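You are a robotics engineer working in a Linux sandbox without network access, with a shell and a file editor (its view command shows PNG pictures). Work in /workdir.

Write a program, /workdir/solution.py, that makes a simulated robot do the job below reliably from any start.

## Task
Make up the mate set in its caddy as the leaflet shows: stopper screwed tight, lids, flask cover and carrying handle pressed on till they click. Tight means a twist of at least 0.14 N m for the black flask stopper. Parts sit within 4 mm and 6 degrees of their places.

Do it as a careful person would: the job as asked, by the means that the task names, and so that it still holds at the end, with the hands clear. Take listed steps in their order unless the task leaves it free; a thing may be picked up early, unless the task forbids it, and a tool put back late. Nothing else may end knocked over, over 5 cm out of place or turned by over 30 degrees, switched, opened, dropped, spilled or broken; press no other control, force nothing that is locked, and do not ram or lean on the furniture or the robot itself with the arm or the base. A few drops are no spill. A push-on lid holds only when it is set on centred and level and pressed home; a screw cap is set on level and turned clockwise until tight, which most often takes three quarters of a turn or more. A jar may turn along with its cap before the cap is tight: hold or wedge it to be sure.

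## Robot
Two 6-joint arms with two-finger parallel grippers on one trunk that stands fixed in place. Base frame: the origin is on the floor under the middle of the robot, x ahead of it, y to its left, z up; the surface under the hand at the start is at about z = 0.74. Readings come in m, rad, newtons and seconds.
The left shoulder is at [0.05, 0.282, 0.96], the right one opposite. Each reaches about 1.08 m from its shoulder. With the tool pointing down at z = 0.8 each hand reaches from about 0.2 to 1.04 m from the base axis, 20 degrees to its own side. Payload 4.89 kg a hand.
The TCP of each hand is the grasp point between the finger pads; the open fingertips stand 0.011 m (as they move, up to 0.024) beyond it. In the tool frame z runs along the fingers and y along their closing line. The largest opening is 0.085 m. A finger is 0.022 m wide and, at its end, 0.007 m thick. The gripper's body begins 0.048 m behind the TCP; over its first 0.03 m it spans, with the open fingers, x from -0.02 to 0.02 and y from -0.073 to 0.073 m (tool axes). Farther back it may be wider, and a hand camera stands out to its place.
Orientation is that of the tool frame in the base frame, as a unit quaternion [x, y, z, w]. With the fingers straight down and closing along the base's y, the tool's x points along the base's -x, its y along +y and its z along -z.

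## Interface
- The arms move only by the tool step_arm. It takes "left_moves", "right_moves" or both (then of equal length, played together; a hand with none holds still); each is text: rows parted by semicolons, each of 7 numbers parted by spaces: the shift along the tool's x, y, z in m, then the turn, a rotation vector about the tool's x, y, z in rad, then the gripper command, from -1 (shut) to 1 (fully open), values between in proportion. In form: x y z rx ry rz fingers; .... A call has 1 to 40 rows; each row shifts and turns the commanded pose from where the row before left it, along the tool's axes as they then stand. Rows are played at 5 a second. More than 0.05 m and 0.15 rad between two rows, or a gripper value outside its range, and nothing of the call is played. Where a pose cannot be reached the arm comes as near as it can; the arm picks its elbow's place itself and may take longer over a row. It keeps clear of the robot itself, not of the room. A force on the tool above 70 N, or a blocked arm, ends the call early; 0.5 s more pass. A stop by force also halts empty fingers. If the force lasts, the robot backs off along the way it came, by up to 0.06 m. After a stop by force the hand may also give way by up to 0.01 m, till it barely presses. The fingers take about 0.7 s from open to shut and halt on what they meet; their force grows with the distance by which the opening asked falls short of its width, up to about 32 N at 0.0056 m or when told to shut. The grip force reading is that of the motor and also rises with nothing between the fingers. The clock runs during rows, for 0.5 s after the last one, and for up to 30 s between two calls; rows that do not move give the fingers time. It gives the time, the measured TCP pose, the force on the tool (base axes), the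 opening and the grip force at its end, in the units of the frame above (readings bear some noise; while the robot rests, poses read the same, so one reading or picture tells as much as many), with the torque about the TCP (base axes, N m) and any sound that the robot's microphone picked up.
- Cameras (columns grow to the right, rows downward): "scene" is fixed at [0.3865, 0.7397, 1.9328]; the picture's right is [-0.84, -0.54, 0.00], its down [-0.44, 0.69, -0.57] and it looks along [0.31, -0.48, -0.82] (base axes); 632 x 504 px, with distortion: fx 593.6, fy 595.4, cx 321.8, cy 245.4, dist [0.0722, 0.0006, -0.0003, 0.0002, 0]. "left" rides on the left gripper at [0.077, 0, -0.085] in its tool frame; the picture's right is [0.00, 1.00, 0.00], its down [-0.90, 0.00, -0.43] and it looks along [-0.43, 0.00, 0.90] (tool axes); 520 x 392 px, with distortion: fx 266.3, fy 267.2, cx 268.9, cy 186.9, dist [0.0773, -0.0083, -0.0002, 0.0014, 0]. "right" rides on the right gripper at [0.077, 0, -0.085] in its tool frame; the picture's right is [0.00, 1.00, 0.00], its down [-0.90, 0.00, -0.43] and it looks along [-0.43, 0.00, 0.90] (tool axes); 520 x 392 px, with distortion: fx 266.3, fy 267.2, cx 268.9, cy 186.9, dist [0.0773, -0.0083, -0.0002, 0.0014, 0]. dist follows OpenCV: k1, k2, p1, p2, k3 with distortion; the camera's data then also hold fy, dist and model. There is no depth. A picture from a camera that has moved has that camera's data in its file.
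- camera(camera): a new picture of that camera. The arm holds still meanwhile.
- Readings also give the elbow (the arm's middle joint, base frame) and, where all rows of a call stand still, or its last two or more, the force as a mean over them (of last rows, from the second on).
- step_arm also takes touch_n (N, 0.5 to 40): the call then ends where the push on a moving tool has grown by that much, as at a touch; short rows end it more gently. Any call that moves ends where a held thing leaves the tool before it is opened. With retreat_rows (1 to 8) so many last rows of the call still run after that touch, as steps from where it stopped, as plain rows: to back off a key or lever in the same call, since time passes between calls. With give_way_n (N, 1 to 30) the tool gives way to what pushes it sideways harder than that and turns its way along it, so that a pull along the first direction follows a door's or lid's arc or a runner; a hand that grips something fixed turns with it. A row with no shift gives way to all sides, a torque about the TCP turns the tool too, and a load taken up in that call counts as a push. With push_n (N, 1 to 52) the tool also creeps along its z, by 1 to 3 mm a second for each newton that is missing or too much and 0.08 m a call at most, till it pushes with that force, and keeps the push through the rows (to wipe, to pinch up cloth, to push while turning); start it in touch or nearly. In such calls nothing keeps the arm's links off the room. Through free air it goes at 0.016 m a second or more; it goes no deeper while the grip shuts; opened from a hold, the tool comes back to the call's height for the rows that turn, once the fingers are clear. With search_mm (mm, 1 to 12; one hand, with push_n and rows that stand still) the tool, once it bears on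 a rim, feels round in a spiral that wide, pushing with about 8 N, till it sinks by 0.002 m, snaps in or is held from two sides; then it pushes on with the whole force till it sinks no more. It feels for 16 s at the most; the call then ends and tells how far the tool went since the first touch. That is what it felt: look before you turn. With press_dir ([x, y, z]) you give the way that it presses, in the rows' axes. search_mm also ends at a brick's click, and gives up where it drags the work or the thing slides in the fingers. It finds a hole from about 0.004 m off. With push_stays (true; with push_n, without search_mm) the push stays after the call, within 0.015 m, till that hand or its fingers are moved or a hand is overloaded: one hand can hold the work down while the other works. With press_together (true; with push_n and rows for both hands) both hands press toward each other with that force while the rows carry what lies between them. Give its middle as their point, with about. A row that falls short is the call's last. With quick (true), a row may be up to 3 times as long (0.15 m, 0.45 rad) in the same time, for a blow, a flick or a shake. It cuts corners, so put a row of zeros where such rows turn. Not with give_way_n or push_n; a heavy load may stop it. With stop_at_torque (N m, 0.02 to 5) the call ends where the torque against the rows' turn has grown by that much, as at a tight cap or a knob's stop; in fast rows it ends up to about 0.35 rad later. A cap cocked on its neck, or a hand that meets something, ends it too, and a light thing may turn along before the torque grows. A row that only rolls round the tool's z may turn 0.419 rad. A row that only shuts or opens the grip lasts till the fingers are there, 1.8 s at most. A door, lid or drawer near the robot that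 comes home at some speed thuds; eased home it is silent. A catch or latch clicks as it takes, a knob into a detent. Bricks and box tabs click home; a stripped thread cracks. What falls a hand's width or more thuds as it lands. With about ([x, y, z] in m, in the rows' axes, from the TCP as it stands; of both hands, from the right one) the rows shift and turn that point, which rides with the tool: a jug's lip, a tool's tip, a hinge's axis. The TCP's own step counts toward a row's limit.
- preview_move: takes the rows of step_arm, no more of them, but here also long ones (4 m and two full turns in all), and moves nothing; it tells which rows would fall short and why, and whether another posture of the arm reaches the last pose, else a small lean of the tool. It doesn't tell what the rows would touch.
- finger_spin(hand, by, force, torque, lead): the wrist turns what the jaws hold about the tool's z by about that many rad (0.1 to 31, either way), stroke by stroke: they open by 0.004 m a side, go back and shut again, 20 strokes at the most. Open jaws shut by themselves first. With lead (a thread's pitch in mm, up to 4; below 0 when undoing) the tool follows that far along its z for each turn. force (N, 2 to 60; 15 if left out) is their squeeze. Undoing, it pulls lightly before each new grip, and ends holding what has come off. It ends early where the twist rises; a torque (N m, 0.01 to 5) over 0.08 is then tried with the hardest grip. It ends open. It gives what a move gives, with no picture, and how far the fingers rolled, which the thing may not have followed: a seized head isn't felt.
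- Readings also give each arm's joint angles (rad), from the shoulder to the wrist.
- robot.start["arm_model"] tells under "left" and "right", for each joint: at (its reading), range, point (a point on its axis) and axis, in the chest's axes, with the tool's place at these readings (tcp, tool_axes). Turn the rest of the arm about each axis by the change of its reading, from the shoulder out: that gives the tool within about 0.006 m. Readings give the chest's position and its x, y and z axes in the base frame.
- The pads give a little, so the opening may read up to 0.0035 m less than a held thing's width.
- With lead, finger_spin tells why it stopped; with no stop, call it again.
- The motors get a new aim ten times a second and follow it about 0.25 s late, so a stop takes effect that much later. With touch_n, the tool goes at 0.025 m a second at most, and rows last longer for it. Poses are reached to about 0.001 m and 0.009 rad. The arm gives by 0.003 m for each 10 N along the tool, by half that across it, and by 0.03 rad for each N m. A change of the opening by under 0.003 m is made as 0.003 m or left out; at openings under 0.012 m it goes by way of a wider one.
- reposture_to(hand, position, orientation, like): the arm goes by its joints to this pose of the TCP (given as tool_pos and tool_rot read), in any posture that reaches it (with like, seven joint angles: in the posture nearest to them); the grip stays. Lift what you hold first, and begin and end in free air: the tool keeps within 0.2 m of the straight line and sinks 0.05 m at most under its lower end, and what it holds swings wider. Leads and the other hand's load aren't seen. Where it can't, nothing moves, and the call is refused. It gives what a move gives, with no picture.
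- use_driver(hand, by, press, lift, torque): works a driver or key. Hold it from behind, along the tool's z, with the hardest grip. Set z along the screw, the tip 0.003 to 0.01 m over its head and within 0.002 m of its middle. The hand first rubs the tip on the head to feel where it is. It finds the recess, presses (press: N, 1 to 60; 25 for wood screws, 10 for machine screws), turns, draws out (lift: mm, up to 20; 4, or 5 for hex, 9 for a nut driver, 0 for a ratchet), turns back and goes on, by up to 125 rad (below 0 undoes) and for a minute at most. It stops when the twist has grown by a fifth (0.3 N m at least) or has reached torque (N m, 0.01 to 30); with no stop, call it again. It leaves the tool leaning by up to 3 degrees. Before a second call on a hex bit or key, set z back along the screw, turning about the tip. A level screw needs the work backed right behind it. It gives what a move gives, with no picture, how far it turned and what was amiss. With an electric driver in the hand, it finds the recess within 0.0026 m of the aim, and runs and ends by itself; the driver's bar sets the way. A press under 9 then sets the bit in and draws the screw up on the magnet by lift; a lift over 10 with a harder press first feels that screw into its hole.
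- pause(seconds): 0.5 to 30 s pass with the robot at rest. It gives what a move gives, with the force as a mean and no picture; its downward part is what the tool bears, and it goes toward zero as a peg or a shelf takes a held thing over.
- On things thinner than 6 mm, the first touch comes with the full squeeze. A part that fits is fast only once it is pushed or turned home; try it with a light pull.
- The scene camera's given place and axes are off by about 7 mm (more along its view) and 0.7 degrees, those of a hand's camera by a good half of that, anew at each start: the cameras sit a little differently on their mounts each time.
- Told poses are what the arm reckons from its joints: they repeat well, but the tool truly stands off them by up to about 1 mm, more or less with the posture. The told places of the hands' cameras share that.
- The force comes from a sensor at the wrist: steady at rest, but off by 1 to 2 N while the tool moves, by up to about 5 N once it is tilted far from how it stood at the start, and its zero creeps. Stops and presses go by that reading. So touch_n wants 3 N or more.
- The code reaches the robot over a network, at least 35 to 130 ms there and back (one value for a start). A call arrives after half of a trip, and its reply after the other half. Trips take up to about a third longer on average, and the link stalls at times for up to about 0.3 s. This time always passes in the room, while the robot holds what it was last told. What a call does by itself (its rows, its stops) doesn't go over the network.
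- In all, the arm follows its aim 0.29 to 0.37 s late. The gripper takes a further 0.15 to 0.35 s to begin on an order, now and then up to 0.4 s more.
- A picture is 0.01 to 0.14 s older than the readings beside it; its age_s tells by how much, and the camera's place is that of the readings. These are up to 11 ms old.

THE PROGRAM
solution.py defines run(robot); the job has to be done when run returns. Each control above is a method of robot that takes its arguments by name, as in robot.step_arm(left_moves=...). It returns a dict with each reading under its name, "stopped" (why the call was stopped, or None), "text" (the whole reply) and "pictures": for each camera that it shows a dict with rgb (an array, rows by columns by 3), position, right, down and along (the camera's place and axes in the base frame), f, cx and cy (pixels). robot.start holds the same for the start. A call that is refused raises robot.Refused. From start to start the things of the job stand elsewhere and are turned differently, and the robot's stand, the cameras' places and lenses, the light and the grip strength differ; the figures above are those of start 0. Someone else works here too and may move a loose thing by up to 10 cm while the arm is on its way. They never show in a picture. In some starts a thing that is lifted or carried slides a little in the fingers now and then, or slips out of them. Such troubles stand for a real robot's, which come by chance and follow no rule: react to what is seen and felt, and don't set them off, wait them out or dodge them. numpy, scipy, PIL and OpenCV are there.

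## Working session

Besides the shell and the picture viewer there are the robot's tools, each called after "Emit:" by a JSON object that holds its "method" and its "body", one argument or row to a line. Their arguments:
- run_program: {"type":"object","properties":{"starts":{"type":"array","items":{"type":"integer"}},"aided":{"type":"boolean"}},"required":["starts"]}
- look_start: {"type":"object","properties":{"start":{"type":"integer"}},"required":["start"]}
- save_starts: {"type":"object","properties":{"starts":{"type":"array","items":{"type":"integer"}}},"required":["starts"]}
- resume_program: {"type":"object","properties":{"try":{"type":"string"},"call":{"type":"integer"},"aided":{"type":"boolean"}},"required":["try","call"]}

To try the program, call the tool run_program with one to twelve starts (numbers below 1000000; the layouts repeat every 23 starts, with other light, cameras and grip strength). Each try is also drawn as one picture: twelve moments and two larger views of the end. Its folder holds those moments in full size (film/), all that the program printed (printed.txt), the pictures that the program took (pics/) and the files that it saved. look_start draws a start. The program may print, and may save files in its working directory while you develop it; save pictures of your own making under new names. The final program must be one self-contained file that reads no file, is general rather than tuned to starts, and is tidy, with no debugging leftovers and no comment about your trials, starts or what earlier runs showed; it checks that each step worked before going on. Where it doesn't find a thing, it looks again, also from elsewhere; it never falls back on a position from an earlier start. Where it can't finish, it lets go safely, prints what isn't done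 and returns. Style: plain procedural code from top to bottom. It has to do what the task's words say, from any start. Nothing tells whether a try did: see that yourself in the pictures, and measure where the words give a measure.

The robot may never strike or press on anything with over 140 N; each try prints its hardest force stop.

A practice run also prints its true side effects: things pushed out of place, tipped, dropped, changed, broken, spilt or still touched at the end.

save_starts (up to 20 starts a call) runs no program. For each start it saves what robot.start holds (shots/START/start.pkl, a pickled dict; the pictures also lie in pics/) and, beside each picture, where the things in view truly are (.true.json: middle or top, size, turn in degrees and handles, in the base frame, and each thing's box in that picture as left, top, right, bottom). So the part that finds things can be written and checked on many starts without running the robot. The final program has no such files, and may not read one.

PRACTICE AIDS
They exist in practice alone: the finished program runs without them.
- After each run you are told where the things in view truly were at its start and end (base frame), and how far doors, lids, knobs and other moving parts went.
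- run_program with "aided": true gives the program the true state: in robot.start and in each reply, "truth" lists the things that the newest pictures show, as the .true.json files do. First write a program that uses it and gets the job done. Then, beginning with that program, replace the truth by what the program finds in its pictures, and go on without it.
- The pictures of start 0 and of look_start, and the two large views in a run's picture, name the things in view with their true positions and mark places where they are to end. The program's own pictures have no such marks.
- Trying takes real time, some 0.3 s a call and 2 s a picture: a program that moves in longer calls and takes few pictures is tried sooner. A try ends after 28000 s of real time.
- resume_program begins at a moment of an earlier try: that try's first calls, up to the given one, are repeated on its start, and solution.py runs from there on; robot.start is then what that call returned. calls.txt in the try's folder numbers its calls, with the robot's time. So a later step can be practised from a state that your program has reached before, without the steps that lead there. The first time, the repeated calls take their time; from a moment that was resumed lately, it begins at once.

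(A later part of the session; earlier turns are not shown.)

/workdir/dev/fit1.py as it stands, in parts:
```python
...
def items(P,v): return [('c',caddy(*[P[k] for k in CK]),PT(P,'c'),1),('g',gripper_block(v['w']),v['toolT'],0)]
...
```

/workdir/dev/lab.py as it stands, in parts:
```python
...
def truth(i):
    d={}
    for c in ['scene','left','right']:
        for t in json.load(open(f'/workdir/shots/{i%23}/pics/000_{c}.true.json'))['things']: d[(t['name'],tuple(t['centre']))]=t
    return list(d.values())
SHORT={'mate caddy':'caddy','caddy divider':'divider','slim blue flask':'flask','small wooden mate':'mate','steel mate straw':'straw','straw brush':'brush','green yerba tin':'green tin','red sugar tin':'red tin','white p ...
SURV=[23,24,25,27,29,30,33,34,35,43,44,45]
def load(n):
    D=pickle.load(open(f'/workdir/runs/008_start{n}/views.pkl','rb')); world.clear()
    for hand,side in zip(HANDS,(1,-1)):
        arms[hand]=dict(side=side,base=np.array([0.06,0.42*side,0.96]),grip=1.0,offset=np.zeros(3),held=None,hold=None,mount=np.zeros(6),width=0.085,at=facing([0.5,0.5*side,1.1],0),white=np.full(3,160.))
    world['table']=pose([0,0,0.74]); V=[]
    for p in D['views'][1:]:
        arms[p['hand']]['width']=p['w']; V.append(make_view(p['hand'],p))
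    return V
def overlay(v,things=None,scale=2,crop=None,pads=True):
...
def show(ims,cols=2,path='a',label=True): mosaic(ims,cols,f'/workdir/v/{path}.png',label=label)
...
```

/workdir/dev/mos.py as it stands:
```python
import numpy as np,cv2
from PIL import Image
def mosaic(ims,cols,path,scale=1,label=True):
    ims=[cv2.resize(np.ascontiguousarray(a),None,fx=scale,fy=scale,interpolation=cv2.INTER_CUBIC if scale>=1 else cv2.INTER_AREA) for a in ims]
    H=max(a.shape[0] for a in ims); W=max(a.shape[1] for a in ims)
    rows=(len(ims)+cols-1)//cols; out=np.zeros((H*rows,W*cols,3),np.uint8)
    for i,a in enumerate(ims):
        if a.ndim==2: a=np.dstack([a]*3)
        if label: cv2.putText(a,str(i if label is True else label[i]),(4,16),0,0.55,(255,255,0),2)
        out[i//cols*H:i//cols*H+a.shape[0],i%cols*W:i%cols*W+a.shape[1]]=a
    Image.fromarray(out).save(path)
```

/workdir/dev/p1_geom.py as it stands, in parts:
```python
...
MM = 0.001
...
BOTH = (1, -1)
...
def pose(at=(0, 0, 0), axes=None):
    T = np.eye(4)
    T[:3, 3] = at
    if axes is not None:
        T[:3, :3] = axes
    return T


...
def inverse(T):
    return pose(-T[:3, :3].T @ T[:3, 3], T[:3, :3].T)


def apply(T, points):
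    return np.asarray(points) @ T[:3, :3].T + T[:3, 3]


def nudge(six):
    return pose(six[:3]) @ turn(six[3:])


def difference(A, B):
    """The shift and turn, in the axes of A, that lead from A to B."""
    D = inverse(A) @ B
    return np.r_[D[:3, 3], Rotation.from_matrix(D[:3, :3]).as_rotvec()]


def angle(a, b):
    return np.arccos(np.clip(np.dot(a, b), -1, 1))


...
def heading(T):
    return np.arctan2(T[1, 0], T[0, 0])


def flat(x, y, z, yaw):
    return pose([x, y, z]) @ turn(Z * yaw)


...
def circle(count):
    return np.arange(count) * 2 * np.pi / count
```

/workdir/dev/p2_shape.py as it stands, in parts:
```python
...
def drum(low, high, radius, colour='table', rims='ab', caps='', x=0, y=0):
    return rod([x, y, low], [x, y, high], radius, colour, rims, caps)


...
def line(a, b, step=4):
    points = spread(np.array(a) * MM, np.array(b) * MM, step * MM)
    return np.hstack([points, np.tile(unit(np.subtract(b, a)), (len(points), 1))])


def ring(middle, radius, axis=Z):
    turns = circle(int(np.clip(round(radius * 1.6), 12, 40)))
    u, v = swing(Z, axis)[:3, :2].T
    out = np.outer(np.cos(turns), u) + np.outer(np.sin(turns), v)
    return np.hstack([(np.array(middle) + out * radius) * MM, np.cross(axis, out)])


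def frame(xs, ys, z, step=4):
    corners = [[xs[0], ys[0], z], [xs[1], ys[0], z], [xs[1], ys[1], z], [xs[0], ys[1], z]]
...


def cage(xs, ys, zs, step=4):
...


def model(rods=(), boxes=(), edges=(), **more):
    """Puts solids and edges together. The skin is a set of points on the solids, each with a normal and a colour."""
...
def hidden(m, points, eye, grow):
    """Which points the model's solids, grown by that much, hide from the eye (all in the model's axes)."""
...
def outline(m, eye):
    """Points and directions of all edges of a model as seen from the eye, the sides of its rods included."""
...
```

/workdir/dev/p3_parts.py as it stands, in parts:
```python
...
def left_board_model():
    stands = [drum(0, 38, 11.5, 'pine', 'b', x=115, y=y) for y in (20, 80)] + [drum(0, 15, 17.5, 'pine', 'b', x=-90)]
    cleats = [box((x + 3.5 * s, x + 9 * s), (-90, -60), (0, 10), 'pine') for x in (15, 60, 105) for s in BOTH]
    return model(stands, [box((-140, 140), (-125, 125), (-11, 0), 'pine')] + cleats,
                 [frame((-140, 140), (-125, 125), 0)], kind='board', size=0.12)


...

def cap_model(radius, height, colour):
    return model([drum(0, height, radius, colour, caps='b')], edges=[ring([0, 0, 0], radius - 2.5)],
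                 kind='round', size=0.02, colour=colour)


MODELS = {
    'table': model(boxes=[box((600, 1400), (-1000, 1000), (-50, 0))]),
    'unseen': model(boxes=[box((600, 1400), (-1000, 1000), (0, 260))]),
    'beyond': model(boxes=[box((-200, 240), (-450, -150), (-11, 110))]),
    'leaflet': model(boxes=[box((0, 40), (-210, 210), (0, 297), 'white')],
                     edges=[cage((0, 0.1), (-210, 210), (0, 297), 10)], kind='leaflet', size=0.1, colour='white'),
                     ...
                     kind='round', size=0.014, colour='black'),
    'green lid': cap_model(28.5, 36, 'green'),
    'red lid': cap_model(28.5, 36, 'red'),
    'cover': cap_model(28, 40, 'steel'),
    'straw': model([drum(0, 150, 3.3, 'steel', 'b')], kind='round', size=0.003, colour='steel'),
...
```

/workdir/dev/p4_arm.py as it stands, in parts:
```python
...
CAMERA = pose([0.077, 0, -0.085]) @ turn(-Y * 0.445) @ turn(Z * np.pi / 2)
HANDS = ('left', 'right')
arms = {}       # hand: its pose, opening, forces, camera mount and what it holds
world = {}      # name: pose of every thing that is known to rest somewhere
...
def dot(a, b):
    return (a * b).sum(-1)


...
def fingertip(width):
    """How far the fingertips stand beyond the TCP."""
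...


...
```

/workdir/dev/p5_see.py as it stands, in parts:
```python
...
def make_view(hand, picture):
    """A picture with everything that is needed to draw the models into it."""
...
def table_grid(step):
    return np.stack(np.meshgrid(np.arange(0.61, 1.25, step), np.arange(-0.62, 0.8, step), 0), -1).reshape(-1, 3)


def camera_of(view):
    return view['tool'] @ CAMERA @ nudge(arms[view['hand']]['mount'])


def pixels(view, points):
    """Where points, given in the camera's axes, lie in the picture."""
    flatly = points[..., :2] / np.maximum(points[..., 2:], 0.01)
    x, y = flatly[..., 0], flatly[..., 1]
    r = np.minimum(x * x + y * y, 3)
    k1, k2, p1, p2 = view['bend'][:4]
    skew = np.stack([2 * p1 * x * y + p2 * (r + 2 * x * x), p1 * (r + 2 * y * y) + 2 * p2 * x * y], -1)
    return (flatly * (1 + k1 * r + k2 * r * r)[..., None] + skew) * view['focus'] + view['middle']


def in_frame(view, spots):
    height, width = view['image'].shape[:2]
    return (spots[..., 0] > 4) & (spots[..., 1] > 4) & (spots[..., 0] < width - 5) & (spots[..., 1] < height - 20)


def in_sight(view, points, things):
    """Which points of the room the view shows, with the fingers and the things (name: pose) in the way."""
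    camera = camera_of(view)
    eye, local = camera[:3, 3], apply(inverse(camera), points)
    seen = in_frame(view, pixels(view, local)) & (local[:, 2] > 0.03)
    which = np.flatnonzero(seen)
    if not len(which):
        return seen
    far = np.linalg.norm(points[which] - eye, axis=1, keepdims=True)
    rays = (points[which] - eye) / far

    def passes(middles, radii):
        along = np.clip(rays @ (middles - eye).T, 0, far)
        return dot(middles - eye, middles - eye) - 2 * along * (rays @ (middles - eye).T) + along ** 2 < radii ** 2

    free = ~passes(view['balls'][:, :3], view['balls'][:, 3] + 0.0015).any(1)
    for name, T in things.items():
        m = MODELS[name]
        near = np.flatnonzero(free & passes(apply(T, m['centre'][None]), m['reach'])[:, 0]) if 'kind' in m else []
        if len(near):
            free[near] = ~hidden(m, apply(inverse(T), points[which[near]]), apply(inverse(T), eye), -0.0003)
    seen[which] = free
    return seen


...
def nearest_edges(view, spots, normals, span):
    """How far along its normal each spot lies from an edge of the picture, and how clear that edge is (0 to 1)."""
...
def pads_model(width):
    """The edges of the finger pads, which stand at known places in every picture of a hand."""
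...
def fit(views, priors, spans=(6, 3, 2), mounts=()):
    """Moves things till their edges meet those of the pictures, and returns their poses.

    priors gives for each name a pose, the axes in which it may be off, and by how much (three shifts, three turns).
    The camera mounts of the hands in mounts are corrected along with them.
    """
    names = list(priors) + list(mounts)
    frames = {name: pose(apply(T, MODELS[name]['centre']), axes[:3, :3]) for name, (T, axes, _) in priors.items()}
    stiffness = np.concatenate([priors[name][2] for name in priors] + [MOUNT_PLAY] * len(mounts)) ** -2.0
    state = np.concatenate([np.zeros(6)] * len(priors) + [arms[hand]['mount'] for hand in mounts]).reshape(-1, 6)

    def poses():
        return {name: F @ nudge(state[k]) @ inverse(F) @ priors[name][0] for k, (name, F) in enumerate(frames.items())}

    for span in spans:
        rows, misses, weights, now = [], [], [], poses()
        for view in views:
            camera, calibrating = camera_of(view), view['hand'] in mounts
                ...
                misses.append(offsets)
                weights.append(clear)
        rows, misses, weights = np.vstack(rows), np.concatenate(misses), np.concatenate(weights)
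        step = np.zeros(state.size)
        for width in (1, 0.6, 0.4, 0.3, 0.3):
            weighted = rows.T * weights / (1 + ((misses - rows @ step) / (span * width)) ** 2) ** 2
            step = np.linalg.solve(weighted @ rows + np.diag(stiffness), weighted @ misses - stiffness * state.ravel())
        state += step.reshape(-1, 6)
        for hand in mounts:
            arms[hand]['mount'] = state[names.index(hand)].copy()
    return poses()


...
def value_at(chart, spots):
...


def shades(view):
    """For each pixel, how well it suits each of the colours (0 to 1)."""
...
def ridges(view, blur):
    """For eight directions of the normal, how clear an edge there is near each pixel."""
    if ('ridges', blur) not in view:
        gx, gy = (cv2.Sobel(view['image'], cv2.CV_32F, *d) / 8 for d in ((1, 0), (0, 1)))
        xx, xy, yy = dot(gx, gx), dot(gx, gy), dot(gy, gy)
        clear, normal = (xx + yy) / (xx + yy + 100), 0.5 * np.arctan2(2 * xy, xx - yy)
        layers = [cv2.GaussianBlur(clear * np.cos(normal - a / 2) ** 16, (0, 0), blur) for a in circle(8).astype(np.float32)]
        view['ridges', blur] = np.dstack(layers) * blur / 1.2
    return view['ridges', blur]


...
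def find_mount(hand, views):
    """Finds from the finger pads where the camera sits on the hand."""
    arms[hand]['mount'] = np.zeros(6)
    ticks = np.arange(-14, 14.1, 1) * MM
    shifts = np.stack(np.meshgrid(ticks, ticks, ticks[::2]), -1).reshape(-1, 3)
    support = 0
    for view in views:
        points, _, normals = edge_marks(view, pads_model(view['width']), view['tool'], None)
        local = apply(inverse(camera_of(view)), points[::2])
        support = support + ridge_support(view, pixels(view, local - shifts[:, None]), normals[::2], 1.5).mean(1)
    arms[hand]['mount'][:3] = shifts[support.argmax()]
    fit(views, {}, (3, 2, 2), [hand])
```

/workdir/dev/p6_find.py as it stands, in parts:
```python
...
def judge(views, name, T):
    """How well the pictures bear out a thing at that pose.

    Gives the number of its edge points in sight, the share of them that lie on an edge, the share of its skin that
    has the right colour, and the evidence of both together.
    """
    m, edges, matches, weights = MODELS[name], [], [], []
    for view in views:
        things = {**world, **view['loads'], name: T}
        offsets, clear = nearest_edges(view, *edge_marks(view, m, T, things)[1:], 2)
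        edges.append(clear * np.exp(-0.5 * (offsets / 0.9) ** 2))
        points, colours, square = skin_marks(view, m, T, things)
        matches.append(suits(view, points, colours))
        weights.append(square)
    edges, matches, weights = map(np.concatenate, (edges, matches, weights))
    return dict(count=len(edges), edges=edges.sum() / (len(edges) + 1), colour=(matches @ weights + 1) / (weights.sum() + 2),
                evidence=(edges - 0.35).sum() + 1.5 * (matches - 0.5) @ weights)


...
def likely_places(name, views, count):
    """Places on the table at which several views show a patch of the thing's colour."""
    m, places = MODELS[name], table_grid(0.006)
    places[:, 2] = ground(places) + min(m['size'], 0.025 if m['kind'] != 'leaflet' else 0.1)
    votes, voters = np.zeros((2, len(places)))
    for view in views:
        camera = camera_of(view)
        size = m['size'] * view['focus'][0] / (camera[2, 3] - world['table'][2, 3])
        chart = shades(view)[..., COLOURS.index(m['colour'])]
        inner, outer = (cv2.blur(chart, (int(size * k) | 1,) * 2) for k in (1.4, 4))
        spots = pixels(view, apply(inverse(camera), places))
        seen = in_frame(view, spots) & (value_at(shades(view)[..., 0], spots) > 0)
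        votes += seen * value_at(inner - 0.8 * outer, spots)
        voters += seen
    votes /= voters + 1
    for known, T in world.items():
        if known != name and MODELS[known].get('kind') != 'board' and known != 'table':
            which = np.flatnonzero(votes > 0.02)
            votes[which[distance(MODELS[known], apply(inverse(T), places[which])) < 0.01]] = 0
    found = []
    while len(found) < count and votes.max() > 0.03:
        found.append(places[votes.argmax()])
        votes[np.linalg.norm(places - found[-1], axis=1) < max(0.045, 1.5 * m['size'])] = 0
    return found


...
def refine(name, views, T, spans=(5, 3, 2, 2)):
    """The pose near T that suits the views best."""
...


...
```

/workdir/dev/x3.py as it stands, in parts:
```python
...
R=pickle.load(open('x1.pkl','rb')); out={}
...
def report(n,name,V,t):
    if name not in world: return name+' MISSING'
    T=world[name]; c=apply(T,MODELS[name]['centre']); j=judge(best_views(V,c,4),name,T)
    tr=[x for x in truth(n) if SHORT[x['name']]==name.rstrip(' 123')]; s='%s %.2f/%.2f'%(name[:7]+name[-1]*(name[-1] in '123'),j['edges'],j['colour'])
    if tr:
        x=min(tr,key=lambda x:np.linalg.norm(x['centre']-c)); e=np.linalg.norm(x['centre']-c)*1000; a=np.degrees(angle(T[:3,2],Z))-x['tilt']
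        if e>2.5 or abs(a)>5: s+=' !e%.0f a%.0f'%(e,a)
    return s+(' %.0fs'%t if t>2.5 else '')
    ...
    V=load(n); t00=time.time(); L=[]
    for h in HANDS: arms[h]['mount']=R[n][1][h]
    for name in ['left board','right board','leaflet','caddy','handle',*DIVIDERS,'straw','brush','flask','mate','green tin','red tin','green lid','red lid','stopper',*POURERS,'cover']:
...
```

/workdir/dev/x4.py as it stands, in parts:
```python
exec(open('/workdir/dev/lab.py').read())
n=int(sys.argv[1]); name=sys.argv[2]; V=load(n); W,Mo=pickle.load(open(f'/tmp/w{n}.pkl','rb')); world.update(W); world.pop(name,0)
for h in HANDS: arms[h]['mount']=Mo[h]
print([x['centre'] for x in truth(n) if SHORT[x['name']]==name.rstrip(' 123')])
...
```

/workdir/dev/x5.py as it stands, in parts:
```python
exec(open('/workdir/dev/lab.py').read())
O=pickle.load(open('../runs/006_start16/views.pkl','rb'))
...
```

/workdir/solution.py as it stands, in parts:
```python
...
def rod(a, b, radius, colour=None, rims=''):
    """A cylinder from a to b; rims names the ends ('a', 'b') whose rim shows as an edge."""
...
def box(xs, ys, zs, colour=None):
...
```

View /workdir/v/a.png

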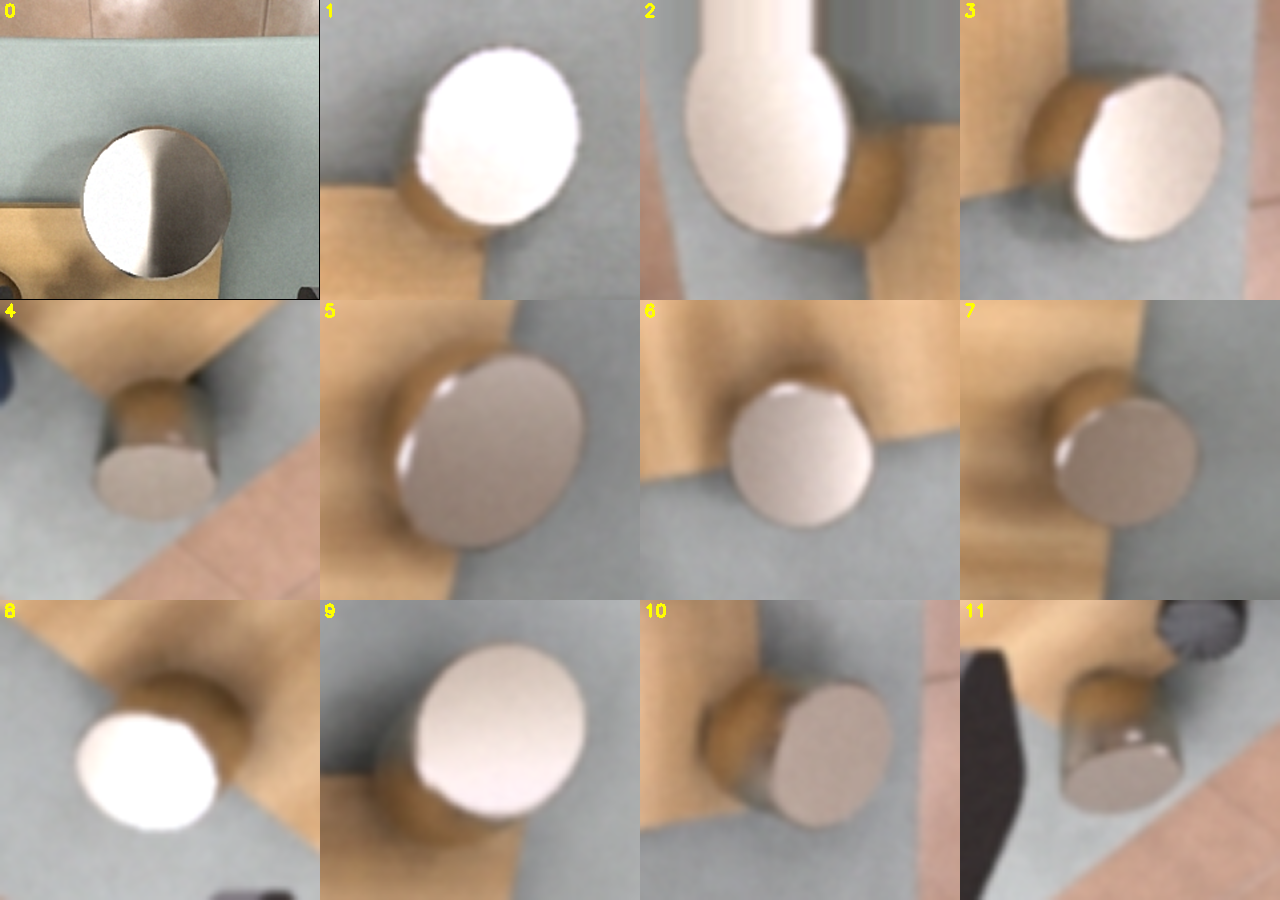

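```bash
cd /workdir/dev; python - <<'EOF'
s=open('p3_parts.py').read()
a=s.index("def cap_model"); b=s.index("MODELS = {")
s=s[:a]+'''def cap_model(radius, height, top, colour):
    return model([drum(0, height - 1.5, radius, colour, 'a'), drum(height - 1.5, height, top, colour, 'b', 'b')],
                 kind='round', size=0.02, colour=colour)


'''+s[b:]
s=s.replace("cap_model(28.5, 36, ","cap_model(28.5, 36, 28, ").replace("cap_model(28, 40, ","cap_model(28, 40, 26.5, ")
s=s.replace("'b', x=115, y=y","'b', x=110, y=y").replace("for x in (15, 60, 105)","for x in (10, 55, 100)")
open('p3_parts.py','w').write(s)
s=open('p6_find.py').read()
s=s.replace("""        spots = pixels(view, apply(inverse(camera), places))
""","""        backdrop = cv2.blur(shades(view)[..., 0] + shades(view)[..., 1], (int(size * 4) | 1,) * 2)
        spots = pixels(view, apply(inverse(camera), places))
""").replace("value_at(inner - 0.8 * outer, spots)","value_at((inner - 0.8 * outer) * (0.25 + backdrop), spots)")
s=s.replace("votes.max() > 0.03","votes.max() > 0.02")
open('p6_find.py','w').write(s)
s=open('p5_see.py').read()
s=s.replace("np.arange(0.61, 1.25, step)","np.arange(0.61, 1.17, step)")
a=s.index("def pixels"); b=s.index("def in_frame")
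s=s[:a]+'''def pixels(view, points):
    """Where points, given in the camera's axes, lie in the picture."""
    depth = np.maximum(points[..., 2], 0.01)
    x, y = points[..., 0] / depth, points[..., 1] / depth
    r = np.minimum(x * x + y * y, 3)
    k1, k2, p1, p2 = view['bend'][:4]
    gain = 1 + r * (k1 + k2 * r) + 2 * (p1 * y + p2 * x)
    return np.stack([x * gain + p2 * r, y * gain + p1 * r], -1) * view['focus'] + view['middle']


'''+s[b:]
s=s.replace("""        clear, normal = (xx + yy) / (xx + yy + 100), 0.5 * np.arctan2(2 * xy, xx - yy)
        layers = [cv2.GaussianBlur(clear * np.cos(normal - a / 2) ** 16, (0, 0), blur) for a in circle(8).astype(np.float32)]
""","""        clear, normal = (xx + yy) / (xx + yy + 100), np.arctan2(2 * xy, xx - yy)
        layers = [cv2.GaussianBlur(clear * np.exp(4.3 * (np.cos(normal - float(a)) - 1)), (0, 0), blur) for a in circle(8)]
""").replace("xx, xy, yy = dot(gx, gx), dot(gx, gy), dot(gy, gy)","xx, xy, yy = (np.einsum('ijk,ijk->ij', a, b) for a, b in ((gx, gx), (gx, gy), (gy, gy)))")
s=s.replace("""        along = np.clip(rays @ (middles - eye).T, 0, far)
        return dot(middles - eye, middles - eye) - 2 * along * (rays @ (middles - eye).T) + along ** 2 < radii ** 2
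""","""        ahead = rays @ (middles - eye).T
        along = np.minimum(np.maximum(ahead, 0), far)
        return along * (along - 2 * ahead) < radii ** 2 - dot(middles - eye, middles - eye)
""")
a=s.index("    for name, T in things.items():\n        m = MODELS[name]\n        near = np.flatnonzero(free"); b=s.index("    seen[which] = free")
s=s[:a]+'''    solid = [(MODELS[name], T) for name, T in things.items() if 'kind' in MODELS[name]]
    close = passes(np.array([apply(T, m['centre']) for m, T in solid]).reshape(-1, 3), np.array([m['reach'] for m, _ in solid]))
    for k in np.flatnonzero(close.any(0)):
        near, back = np.flatnonzero(free & close[:, k]), inverse(solid[k][1])
        free[near] = ~hidden(solid[k][0], apply(back, points[which[near]]), apply(back, eye), -0.0003)
'''+s[b:]
s=s.replace("""def camera_of(view):
    return view['tool'] @ CAMERA @ nudge(arms[view['hand']]['mount'])""","""def camera_of(view):
    return view['tool'] @ arms[view['hand']]['camera']""")
s=s.replace("""        for hand in mounts:
            arms[hand]['mount'] = state[names.index(hand)].copy()
""","""        for hand in mounts:
            arms[hand]['camera'] = CAMERA @ nudge(state[names.index(hand)])
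""").replace("[arms[hand]['mount'] for hand in mounts]","[difference(CAMERA, arms[hand]['camera']) for hand in mounts]")
s=s.replace("arms[hand]['mount'] = np.zeros(6)","arms[hand]['camera'] = CAMERA").replace("arms[hand]['mount'][:3] = shifts[support.argmax()]","arms[hand]['camera'] = CAMERA @ pose(shifts[support.argmax()])")
open('p5_see.py','w').write(s)
s=open('lab.py').read().replace("mount=np.zeros(6)","camera=CAMERA"); open('lab.py','w').write(s)
s=open('p1_geom.py').read().replace("    T = np.eye(4)\n","    T = STILL.copy()\n").replace("BOTH =","STILL = np.eye(4)\nBOTH ="); open('p1_geom.py','w').write(s)
for f in ('x3.py','x4.py'):
    s=open(f).read().replace("arms[h]['mount']=R[n][1][h]","arms[h]['camera']=CAMERA@nudge(R[n][1][h])").replace("arms[h]['mount']=Mo[h]","arms[h]['camera']=CAMERA@nudge(Mo[h])")
    s=s.replace("s='%s %.2f/%.2f'%(name[:7]+name[-1]*(name[-1] in '123'),j['edges'],j['colour'])","s='%s %.0f/%.0f'%(name[:3]+name[-1],j['edges']*100,j['colour']*100)").replace("e>2.5 or abs(a)>5","e>4 or abs(a)>8")
    open(f,'w').write(s)
EOF
export OMP_NUM_THREADS=1 OPENBLAS_NUM_THREADS=1; python x3.py 23 24 25 27 29 30 > /tmp/a & python x3.py 33 34 35 43 44 45 > /tmp/b; wait; cat /tmp/a /tmp/b
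```

```text
23 18s lefd 60/57 3s; rigd 68/80; leaflet MISSING; cady 71/94 7s; hane 67/73; div1 73/91; div2 66/94; div3 74/95; strw 72/54; bruh 80/87; flak 77/75; mate 74/83; gren 65/94; redn 68/65; gred 68/97; redd 73/97; stor 83/93 !e2 a9; pou1 76/83; pou2 89/96; covr 63/76
33 28s lefd 57/74 5s; rigd 70/71; leaflet MISSING; cady 55/90 !e7 a0 8s; hane 58/72; div1 61/88; div2 63/94; div3 69/91; strw 64/59; bruh 76/81; flak 57/95 3s; mate 65/72; gren 61/72; redn 66/95; gred 60/79; redd 68/97; stor 44/81 !e4 a82; pou1 69/87; pou2 74/92; covr 53/77 !e645 a55
34 21s lefd 65/73 3s; rigd 68/76; leaflet MISSING; cady 73/95 5s; hane 64/74; div1 74/89; div2 72/94; div3 77/93; strw 73/53; bruh 87/87; flak 68/94; mate 80/83; gren 61/97 !e4 a-1; redn 64/65; gred 63/96; redd 63/97; stor 86/92; pou1 82/93; pou2 74/85; covr 67/77
35 22s lefd 48/59 4s; rigd 62/72 3s; leaflet MISSING; cady 67/92 6s; hane 63/73; div1 64/91; div2 57/93; div3 64/94; strw 61/54; bruh 77/84; flak 69/86; mate 71/86; gren 65/75; redn 70/71; gred 66/95; redd 69/97; stor 62/92; pou1 74/92; pou2 86/93; covr 52/74 !e590 a56
43 22s lefd 63/65 5s; rigd 69/72; leaflet MISSING; cady 72/94 3s; hane 58/75; div1 78/87; div2 73/93; div3 76/95; strw 68/51; bruh 87/89; flak 58/96 3s; mate 78/81; gren 61/76; redn 62/88; gred 67/98; redd 64/94; stor 81/73; pou1 85/96; pou2 87/94; covr 60/76Traceback (most recent call last):
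  File "/workdir/dev/x3.py", line 18, in <module>
    search(name,V,g); L.append(report(n,name,V,time.time()-t0))
                               ~~~~~~^^^^^^^^^^^^^^^^^^^^^^^^^
  File "/workdir/dev/x3.py", line 6, in report
    T=world[name]; c=apply(T,MODELS[name]['centre']); j=judge(best_views(V,c,4),name,T)
                                                        ~~~~~^^^^^^^^^^^^^^^^^^^^^^^^^^
  File "/workdir/dev/p6_find.py", line 35, in judge
    edges, matches, weights = map(np.concatenate, (edges, matches, weights))
    ^^^^^^^^^^^^^^^^^^^^^^^
ValueError: need at least one array to concatenate
Traceback (most recent call last):
  File "/workdir/dev/x3.py", line 18, in <module>
    search(name,V,g); L.append(report(n,name,V,time.time()-t0))
                               ~~~~~~^^^^^^^^^^^^^^^^^^^^^^^^^
  File "/workdir/dev/x3.py", line 6, in report
    T=world[name]; c=apply(T,MODELS[name]['centre']); j=judge(best_views(V,c,4),name,T)
                                                        ~~~~~^^^^^^^^^^^^^^^^^^^^^^^^^^
  File "/workdir/dev/p6_find.py", line 35, in judge
    edges, matches, weights = map(np.concatenate, (edges, matches, weights))
    ^^^^^^^^^^^^^^^^^^^^^^^
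ValueError: need at least one array to concatenate
```

```bash
cd /workdir/dev; python - <<'EOF'
s=open('p3_parts.py').read()
s=s.replace("box((0, 40), (-210, 210), (0, 297), 'white')]","box((0, 2), (-210, 210), (0, 297), 'white'), box((2, 40), (-205, 205), (25, 290), 'white')]"); open('p3_parts.py','w').write(s)
s=open('p6_find.py').read()
s=s.replace("m, edges, matches, weights = MODELS[name], [], [], []","m, edges, matches, weights = MODELS[name], [[]], [[]], [[]]"); open('p6_find.py','w').write(s)
EOF
export OMP_NUM_THREADS=1 OPENBLAS_NUM_THREADS=1; python x3.py 23 24 25 27 29 30 > /tmp/a & python x3.py 33 34 35 43 44 45 > /tmp/b; wait; cat /tmp/a /tmp/b | python -c "
import sys
for l in sys.stdin:
    p=l.strip().split('; '); print(p[0],[x for x in p[1:] if '!' in x or 'MISS' in x or int(x.split()[1].split('/')[0])<55])"; python x4.py 33 stopper | head -4; python x4.py 33 caddy | head -8
```

```text
23 20s lefd 60/57 4s ['leat 0/50', 'stor 83/93 !e2 a9']
24 21s left board MISSING ['div1 41/72 !e36 a86', 'div2 40/67 !e32 a91', 'divider 3 MISSING', 'straw MISSING', 'brush MISSING', 'mate 63/76 !e6 a8', 'stor 47/56 !e505 a66']
25 28s lefd 56/71 4s ['leat 0/50', 'bruh 82/86 !e5 a0', 'gren 51/97 !e6 a-0', 'stor 73/74 !e3 a9']
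27 19s lefd 56/54 3s ['leat 0/50', 'bruh 81/79 !e5 a1', 'stor 75/71 !e3 a8']
29 25s lefd 56/65 4s ['leat 47/65']
30 19s lefd 60/55 4s ['leat 0/50', 'stor 79/77 !e2 a8']
33 28s lefd 57/74 5s ['leat 0/50', 'cady 55/90 !e7 a0 10s', 'stor 44/81 !e4 a82', 'covr 63/80 !e660 a91']
34 20s lefd 65/73 3s ['gren 61/97 !e5 a-1']
35 22s lefd 48/59 4s ['covr 52/75 !e590 a56']
43 23s lefd 63/65 4s []
44 29s lefd 64/71 4s ['leat 0/50', 'gren 52/71', 'stor 52/85 !e4 a77']
45 21s lefd 61/66 3s ['leat 0/50', 'cady 57/85 !e7 a0 7s', 'bruh 83/85 !e4 a0']
[[0.641, 0.285, 0.76]]
[646. 280. 754.] 4
     [637.5 283.4 760.3] 172 {'count': 311.0, 'edges': 0.44, 'colour': 0.81, 'evidence': 67.86} True
     [635.4 281.4 746.8] 17 {'count': 223.0, 'edges': 0.53, 'colour': 0.81, 'evidence': 70.37} False
[[0.825, -0.052, 0.768]]
[ 832. -164.  765.] 4
     [826.1 -66.6 767.9] 0 {'count': 2037.0, 'edges': 0.46, 'colour': 0.85, 'evidence': 382.33} True
     [850.8 -65.9 768. ] 0 {'count': 2007.0, 'edges': 0.22, 'colour': 0.78, 'evidence': -133.46} True
     [829.  -67.4 767.9] 0 {'count': 1943.0, 'edges': 0.22, 'colour': 0.78, 'evidence': -128.88} True
[904.  178.  775.9] 4
     [847.9  79.9 778.8] 0 {'count': 1941.0, 'edges': 0.19, 'colour': 0.51, 'evidence': -307.01} True
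     [825.6  81.4 778.7] 0 {'count': 1940.0, 'edges': 0.21, 'colour': 0.5, 'evidence': -266.34} True
```

```bash
cd /workdir/dev; cat > refine.py <<'EOF'
# dev: refines shape numbers over many data sets; poses and mounts are marginalised
exec(open('/workdir/dev/lab.py').read())
SH={}; TH={}
def shape(names,**kw):
    def deco(f):
        keys=[names[0][:6]+'.'+k for k in kw]; TH.update({k:v+0.0137 for k,v in zip(keys,kw.values())})
        for n in names: SH[n]=(f,keys)
    return deco
def marks(v,m,T,things,others):
    cam=camera_of(v); eye=apply(inverse(T),cam[:3,3]); P,w,real=outline(m,eye)
    if things is not None: real&=in_sight(v,apply(T,P),things)
    M=inverse(cam)@T; L=apply(M,P); S=pixels(v,L); a=pixels(v,apply(M,P+w*1e-4))-S; l=np.linalg.norm(a,axis=1); real&=l*L[:,2]/266>0.25e-4
    N=a[:,::-1]*[1,-1]/np.maximum(l,1e-12)[:,None]; D=[]
    for m2 in others:
        P2=outline(m2,eye)[0]; D.append(dot(pixels(v,apply(M,P2))-S,N)[real]/1e-3 if len(P2)==len(P) else np.zeros(real.sum()))
    return apply(T,P[real]),S[real],N[real],np.array(D).T.reshape(real.sum(),len(others))
def run(sets,rounds=(3,2,2,2),fixed=(),near=9):
    keys=list(TH)
    for span in rounds:
        def build(n,*pre):
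            f,ks=SH[n]; base=[TH[k] for k in ks]
            return f(*pre,*base),[f(*pre,*[b+1e-3*(i==j) for j,b in enumerate(base)]) for i in range(len(ks))]
        B={n:build(n) for n in SH if n!='pads'}
        for n in B: MODELS[n]={**MODELS[n],**B[n][0]}
        HH=np.eye(len(keys))*0.02; gg=np.zeros(len(keys)); keep=[]; PB={}
        for k in fixed: HH[keys.index(k),keys.index(k)]+=1e9
        for S in sets:
            world.clear(); world.update(S['world']); names=list(S['play'])+list(HANDS); n=len(names)*6; K=n+len(keys)
            for h in HANDS: arms[h]['camera']=S['cam'][h]
            H=np.zeros((K,K)); g=np.zeros(K); F={k:pose(apply(world[k],MODELS[k]['centre'])) for k in S['play']}
            for v in S['views']:
                cam=camera_of(v); w4=round(v['width'],4)
                if 'pads' in SH and w4 not in PB: PB[w4]=build('pads',w4)
                for k in list(S['play'])+['pads']:
                    if k=='pads': m,o=PB[w4] if 'pads' in SH else (pads_model(w4),[]); P,s,N,D=marks(v,m,v['tool'],None,o)
                    else:
                        if np.linalg.norm(F[k][:3,3]-cam[:3,3])>0.56: continue
                        P,s,N,D=marks(v,MODELS[k],world[k],world,B[k][1] if k in B else [])
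                    if not len(P): continue
                    d,c=nearest_edges(v,s,N,span); L=apply(inverse(cam),P); pull=np.c_[N,-dot(N,L[:,:2])/L[:,2]]*266/L[:,2:]
                    J=np.zeros((len(P),K)); i=names.index(v['hand'])*6; J[:,i:i+6]=-np.c_[pull,np.cross(L,pull)]
                    if k!='pads': own=pull@cam[:3,:3].T; i=names.index(k)*6; J[:,i:i+6]=np.c_[own,np.cross(P-F[k][:3,3],own)]
                    if k in SH: J[:,[n+keys.index(q) for q in SH[k][1]]]=D
                    w=c/(1+(d/(span*0.55))**2)**2*S.get('weight',1); H+=J.T@(J*w[:,None]); g+=J.T@(w*d)
            st=np.concatenate([S['play'][k] for k in S['play']]+[MOUNT_PLAY]*2)**-2.; H[np.arange(n),np.arange(n)]+=st
            A=np.linalg.solve(H[:n,:n],np.c_[H[:n,n:],g[:n]]); HH+=H[n:,n:]-H[n:,:n]@A[:,:-1]; gg+=g[n:]-H[n:,:n]@A[:,-1]; keep.append((S,A,F,names))
        x=np.linalg.solve(HH,gg)*1.3
        for k,a in zip(keys,x): TH[k]+=a
        for S,A,F,names in keep:
            y=(A[:,-1]*1.3-A[:,:-1]@x).reshape(-1,6)
            for k,a in zip(names,y):
                if k in HANDS: S['cam'][k]=S['cam'][k]@nudge(a)
                else: S['world'][k]=F[k]@nudge(a)@inverse(F[k])@S['world'][k]
    sd=np.sqrt(np.diag(np.linalg.inv(HH))); last=None
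    for k,s,a in zip(keys,sd,x):
        p,q=k.split('.'); print(('\n'+p+': ' if p!=last else '')+'%s=%.2f%s%s'%(q,TH[k],'(%.1f)'%s if s>0.2 else '','[%+.1f]'%a if abs(a)>0.12 else ''),end=' '); last=p
    print()
def use(S):
    world.clear(); world.update(S['world'])
    for h in HANDS: arms[h]['camera']=S['cam'][h]
def dataset(n,V,W,cams):
    S=dict(views=V,world={k:T for k,T in W.items() if k!='leaflet'},cam=cams,play={}); world.clear(); world.update(W)
    for k,T in list(S['world'].items()):
        if 'kind' not in MODELS[k]: continue
        c=apply(T,MODELS[k]['centre']); tr=[x for x in truth(n) if SHORT[x['name']]==k.rstrip(' 123')]
        x=min(tr,key=lambda x:np.linalg.norm(x['centre']-c)) if tr else None
        if x and (np.linalg.norm(x['centre']-c)>0.0065 or abs(np.degrees(angle(T[:3,2],Z))-x['tilt'])>15): del S['world'][k]; continue
        if x is None or x['tilt']==0:
            z=0.74 if abs(T[2,3]-0.74)<0.005 else 0.751; S['world'][k]=flat(T[0,3],T[1,3],z,heading(T)); S['play'][k]=np.array([.01,.01,1e-5,1e-4,1e-4,.1]) if k not in('handle','straw','brush') else np.array([.01,.01,1e-5,.1,.1,.1])
            if k=='stopper' and x['centre'][2]>0.766: S['play'][k]=FREE
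        else: S['play'][k]=FREE
    return S
def surveys(which=SURV):
    out=[]
    for n in which:
        V=load(n); W,Mo=pickle.load(open(f'/tmp/w{n}.pkl','rb')); out.append(dataset(n,V,W,{h:CAMERA@nudge(Mo[h]) for h in HANDS}))
    return out
EOF
cat > x6.py <<'EOF'
exec(open('/workdir/dev/refine.py').read())
@shape(['pads'],x=11,a=1.6,b=6.75,fx=10.75,fy=0,e1=2.6,e2=38.5,tp=1.6)
def _(w,x,a,b,fx,fy,e1,e2,tp):
    tip,half,E=fingertip(w)/MM,w/2/MM,[]
    for s in BOTH:
        E+=[line([p,s*(half+y),tip-35],[p,s*(half+y),tip-6],3) for p,y in((x,a),(x,b),(-fx,fy))]
        E+=[line([x,s*(half+2.3),tip-z],[x,s*(half+6.2),tip-z],1) for z in(e1,e2)]+[line([-5,s*half,tip-tp],[5,s*half,tip-tp],2)]
    return model(edges=E)
@shape(['left board'],L=140,W=125,sx=110,sy=20,by=80,sr=11.5,sh=38,rx=-91,ry=0,rr=17.5,rh=15)
def _(L,W,sx,sy,by,sr,sh,rx,ry,rr,rh): return model([drum(0,sh,sr,'pine','b',x=sx,y=y) for y in(sy,by)]+[drum(0,rh,rr,'pine','b',x=rx,y=ry)],[box((-L,L),(-W,W),(-11,0),'pine')],[frame((-L,L),(-W,W),0)])
@shape(['right board'],L=160.3,W=120,sx=148,sy=-100,sr=8.5,sh=28)
def _(L,W,sx,sy,sr,sh): return model([drum(0,sh,sr,'pine','b',x=sx*s,y=sy) for s in BOTH],[box((-L,L),(-W,W),(-11,0),'pine')],[frame((-L,L),(-W,W),0)])
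@shape(['handle'],x=148,r=3.6,H=203,g=48,R=10.5,c=12)
def _(x,r,H,g,R,c): return model([rod([x*s,0,0],[x*s,0,H-c],r) for s in BOTH]+[rod([x*s,0,H-c],[(x-c)*s,0,H],r) for s in BOTH]+[rod([(x-c)*s,0,H],[g*s,0,H],r) for s in BOTH]+[rod([-g,0,H],[g,0,H],R,'brown','ab')])
@shape(['caddy'],L=140.6,W=39.8,H=46,l=133,w=31,tx=68,ty=50,tr=10.6,tb=9.1,th=56,sx=147.8,sr=7.8,sb=5.6,sh=46)
def _(L,W,H,l,w,tx,ty,tr,tb,th,sx,sr,sb,sh):
    B=[box((-L,L),(w*s,W*s),(0,H)) for s in BOTH]+[box((l*s,L*s),(-W,W),(0,H)) for s in BOTH]
    return model([drum(3,th,tr,'dark','b',x=tx*s,y=-ty) for s in BOTH]+[drum(15,sh,sr,'steel','b',x=sx*s) for s in BOTH],B,[cage((-L,L),(-W,W),(0,H)),frame((-l,l),(-w,w),H)]+[ring([tx*s,-ty,th],tb) for s in BOTH]+[ring([sx*s,0,sh],sb) for s in BOTH])
@shape(DIVIDERS,t=3,w=34.3,H=66.3)
def _(t,w,H): return model([],[box((-t,t),(-w,w),(0,H))],[cage((-t,t),(-w,w),(0,H))])
@shape(['red tin','green tin'],r=27.6,h=64.5,n=25,b=22.7,H=76)
def _(r,h,n,b,H): return model([drum(0,h,r),drum(h,H,n,'steel','b')],[],[ring([0,0,H],b)])
@shape(['flask'],r=27.6,h=128,n=24.2,b=15.7,H=142.3)
def _(r,h,n,b,H): return model([drum(0,h,r),drum(h,H,n,'steel','b')],[],[ring([0,0,H],b)])
@shape(['mate'],r=27.6,h=66.3,n=28.2,b=23.7,H=80.3)
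def _(r,h,n,b,H): return model([drum(0,h,r,'brown','a'),drum(h,H,n)],[],[ring([0,0,H],b)])
@shape(['green lid','red lid'],r=28.5,t=28,H=36)
def _(r,t,H): return model([drum(0,H-1.5,r,'red','a'),drum(H-1.5,H,t,'red','b')])
@shape(['cover'],r=28,t=26.5,H=40)
def _(r,t,H): return model([drum(0,H-1.5,r,'red','a'),drum(H-1.5,H,t,'red','b')])
@shape(['stopper'],p=14,h=14.3,r=20,H=28.5)
def _(p,h,r,H): return model([drum(0,h,p,'black','a'),drum(h,H,r)])
@shape(POURERS,p=20.4,h=8.2,r=24.4,g=10.5,s=8.8,b=5.7,H=26)
def _(p,h,r,g,s,b,H): return model([drum(0,h,p,'white','a'),drum(h,g,r,'white','b'),drum(g,H,s,'white','b')],[],[ring([0,0,H],b)])
@shape(['straw'],r=3.3,H=150.5)
def _(r,H): return model([drum(0,H,r,'steel','b')])
if __name__=='__main__':
    sets=surveys([23,25,27,29,30,33,34,35,43,44,45])
    run(sets,(3,2,2,2,2))
    pickle.dump((TH,[(S['world'],S['cam']) for S in sets]),open('x6.pkl','wb'))
    print(np.array([[difference(CAMERA,S['cam'][h])*1000 for h in HANDS] for S in sets]).mean(0))
    for k in (*DIVIDERS,'straw','brush','handle'):
        b='right board' if k=='handle' else 'left board'; d=np.array([difference(S['world'][b],S['world'][k])*1000 for S in sets if k in S['world']]); print(k,np.median(d,0))
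EOF
export OMP_NUM_THREADS=1 OPENBLAS_NUM_THREADS=1; time python x6.py
```

```text
pads: x=11.71 a=1.29 b=6.38 fx=9.93 fy=-0.22 e1=4.71 e2=38.50 tp=0.92 
left b: L=139.40 W=124.58 sx=109.49 sy=20.46 by=80.28 sr=11.30 sh=36.23(0.2)[-0.2] rx=-89.80 ry=0.13[+0.3] rr=15.32[-0.3] rh=14.20(0.3)[+1.8] 
right : L=159.63 W=119.79 sx=148.32 sy=-99.99 sr=8.90 sh=26.43(0.3)[-0.2] 
handle: x=148.14 r=3.73 H=204.56[+0.3] g=48.25 R=9.73 c=13.45[+0.2] 
caddy: L=140.71 W=39.72 H=45.45 l=132.91 w=30.91 tx=67.99 ty=50.33 tr=9.66 tb=8.73 th=56.63 sx=148.32 sr=5.20[-0.3] sb=4.77 sh=45.74[+0.1] 
divide: t=2.87 w=34.09 H=64.96 
red ti: r=27.33 h=64.00 n=22.36 b=22.41 H=76.34 
flask: r=27.27 h=125.69 n=24.40 b=15.46 H=141.15 
mate: r=27.37 h=65.73(0.2) n=28.24 b=23.29 H=79.93 
green : r=27.56 t=28.29 H=35.84 
cover: r=26.87 t=26.65 H=40.46(0.3) 
stoppe: p=13.67 h=12.74(0.3) r=19.80 H=26.15(0.3) 
pourer: p=19.51 h=8.21(7.1) r=24.48 g=9.61 s=8.90[+0.2] b=5.03 H=26.46 
straw: r=3.40 H=149.20 
[[-0.4 -0.   0.5 -1.6  1.3 -0.1]
 [-1.4 -0.  -1.2 -3.6 -0.2 -0.4]]
divider 1 [ 10.3 -74.8   0.   -0.    0.    0.6]
divider 2 [ 55.4 -74.8   0.   -0.   -0.    0.6]
divider 3 [100.3 -74.7   0.   -0.   -0.    1.2]
straw [110.   20.2   0.   -0.3   1.6 -10.4]
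brush [110.1  80.1   0.    0.3   0.9  75.9]
handle [   0.1 -100.     0.     0.6    0.4   -0.1]
real	0m22.526s
user	0m22.107s
sys	0m0.400s
```

```bash
cd /workdir/dev; cat > x7.py <<'EOF'
exec(open('/workdir/dev/x6.py').read().split("if __name__")[0])
def close_set():
    load(23); O=pickle.load(open('../runs/006_start16/views.pkl','rb'))[:-1]; V=[]
    for p in O: arms[p['hand']]['width']=0.085; V.append(make_view(p['hand'],p))
    arms['right']['camera']=CAMERA@nudge(np.array([.95,2.3,.96,-3.4,14.2,-10.4])*MM); arms['left']['camera']=CAMERA@nudge(np.array([-.3,1.06,4.39,-6.5,-4.1,-2.8])*MM)
    W={'table':world['table'],'caddy':flat(.8238,-.0555,.74,np.radians(-3.6))}
    for k,x,y in [('left board',820,255),('right board',830,-370),('divider 1',830,180),('divider 2',875,180),('divider 3',920,180),('green tin',892,-348),('flask',854,270),('mate',735,137),('green lid',729,-314),('red lid',740,-390),('pourer 1',852,-252),('pourer 2',825,-390),('stopper',761,321),('straw',930,275),('brush',930,335)]: W[k]=pose([x*MM,y*MM,.751])
    world.update(W); zp=np.array([.01,.01,.003,1e-4,1e-4,.1])
    world.update(fit(V,{k:(T,STILL,zp) for k,T in W.items() if k!='table'},(6,4,3,2,2),HANDS))
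    S=dict(views=V,world=dict(world),cam={h:arms[h]['camera'] for h in HANDS},play={k:zp for k in W if k!='table'})
    return S
if __name__=='__main__':
    S=close_set(); SH.pop('handle')
    run([S],(3,2,2,2,2,2))
    print([difference(CAMERA,S['cam'][h])*1000 for h in HANDS],{k[:7]:round(T[2,3]*1000,1) for k,T in S['world'].items()})
    use(S); show([overlay(S['views'][i],scale=2,crop=(100,60,420,330)) for i in (5,12,16,19)])
EOF
python x7.py | sed 's/np.float64//g'
```

```text
pads: x=12.58(0.7)[-0.4] a=0.48(0.5)[+0.3] b=5.41(0.6)[+0.3] fx=8.28(1.3) fy=-1.25(0.6) e1=6.42(1.0)[-0.6] e2=39.56(0.6)[-0.4] tp=0.91 
left b: L=139.32 W=124.20 sx=109.79 sy=19.75(0.2) by=79.56 sr=11.76 sh=39.31(0.3) rx=-91.43 ry=-0.21 rr=17.14 rh=16.05(0.3) 
right : L=159.47 W=119.77 sx=148.07(3.7)[+0.2] sy=-100.04(3.7)[+0.2] sr=8.81(0.4)[-0.2] sh=28.11(4.7) 
handle: x=148.01(7.1) r=3.61(7.1) H=203.01(7.1) g=48.01(7.1) R=10.51(7.1) c=12.01(7.1) 
caddy: L=140.42 W=39.72 H=44.99 l=132.92 w=31.00 tx=67.87 ty=49.81 tr=10.60 tb=9.13 th=55.38 sx=147.60 sr=7.71 sb=5.57 sh=45.36 
divide: t=3.01 w=34.13 H=87.78(0.7)[+0.7] 
red ti: r=27.44 h=64.56(0.3) n=24.82 b=22.53 H=74.91(0.6) 
flask: r=27.56 h=125.38(2.0)[-0.6] n=24.28 b=15.76 H=140.74(2.0)[-0.7] 
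mate: r=28.20 h=65.48(0.6) n=27.68 b=23.80 H=79.84(0.5) 
green : r=28.05(0.5) t=28.21(0.5) H=35.17(1.4) 
cover: r=28.01(7.1) t=26.51(7.1) H=40.01(7.1) 
stoppe: p=13.80(1.1)[+0.1] h=23.89(2.2)[+1.2] r=20.06 H=37.37(2.2)[+1.2] 
pourer: p=21.21(0.3) h=8.21(7.1) r=24.42 g=9.19(0.4) s=8.75 b=5.74 H=25.58(0.4) 
straw: r=3.44 H=150.08(2.6) 
[array([  2.4,   2.7,   9.6, -10.5, -10.5,  -0.1]), array([  1.2,   2.6,   1.3,  -1.8,  13.4, -11.3])] {'table': (740.0), 'caddy': (742.2), 'left bo': (752.0), 'right b': (751.6), 'divider': (728.7), 'green t': (753.9), 'flask': (752.1), 'mate': (751.5), 'green l': (753.3), 'red lid': (747.7), 'pourer ': (752.9), 'stopper': (740.4), 'straw': (751.0), 'brush': (751.7)}
```

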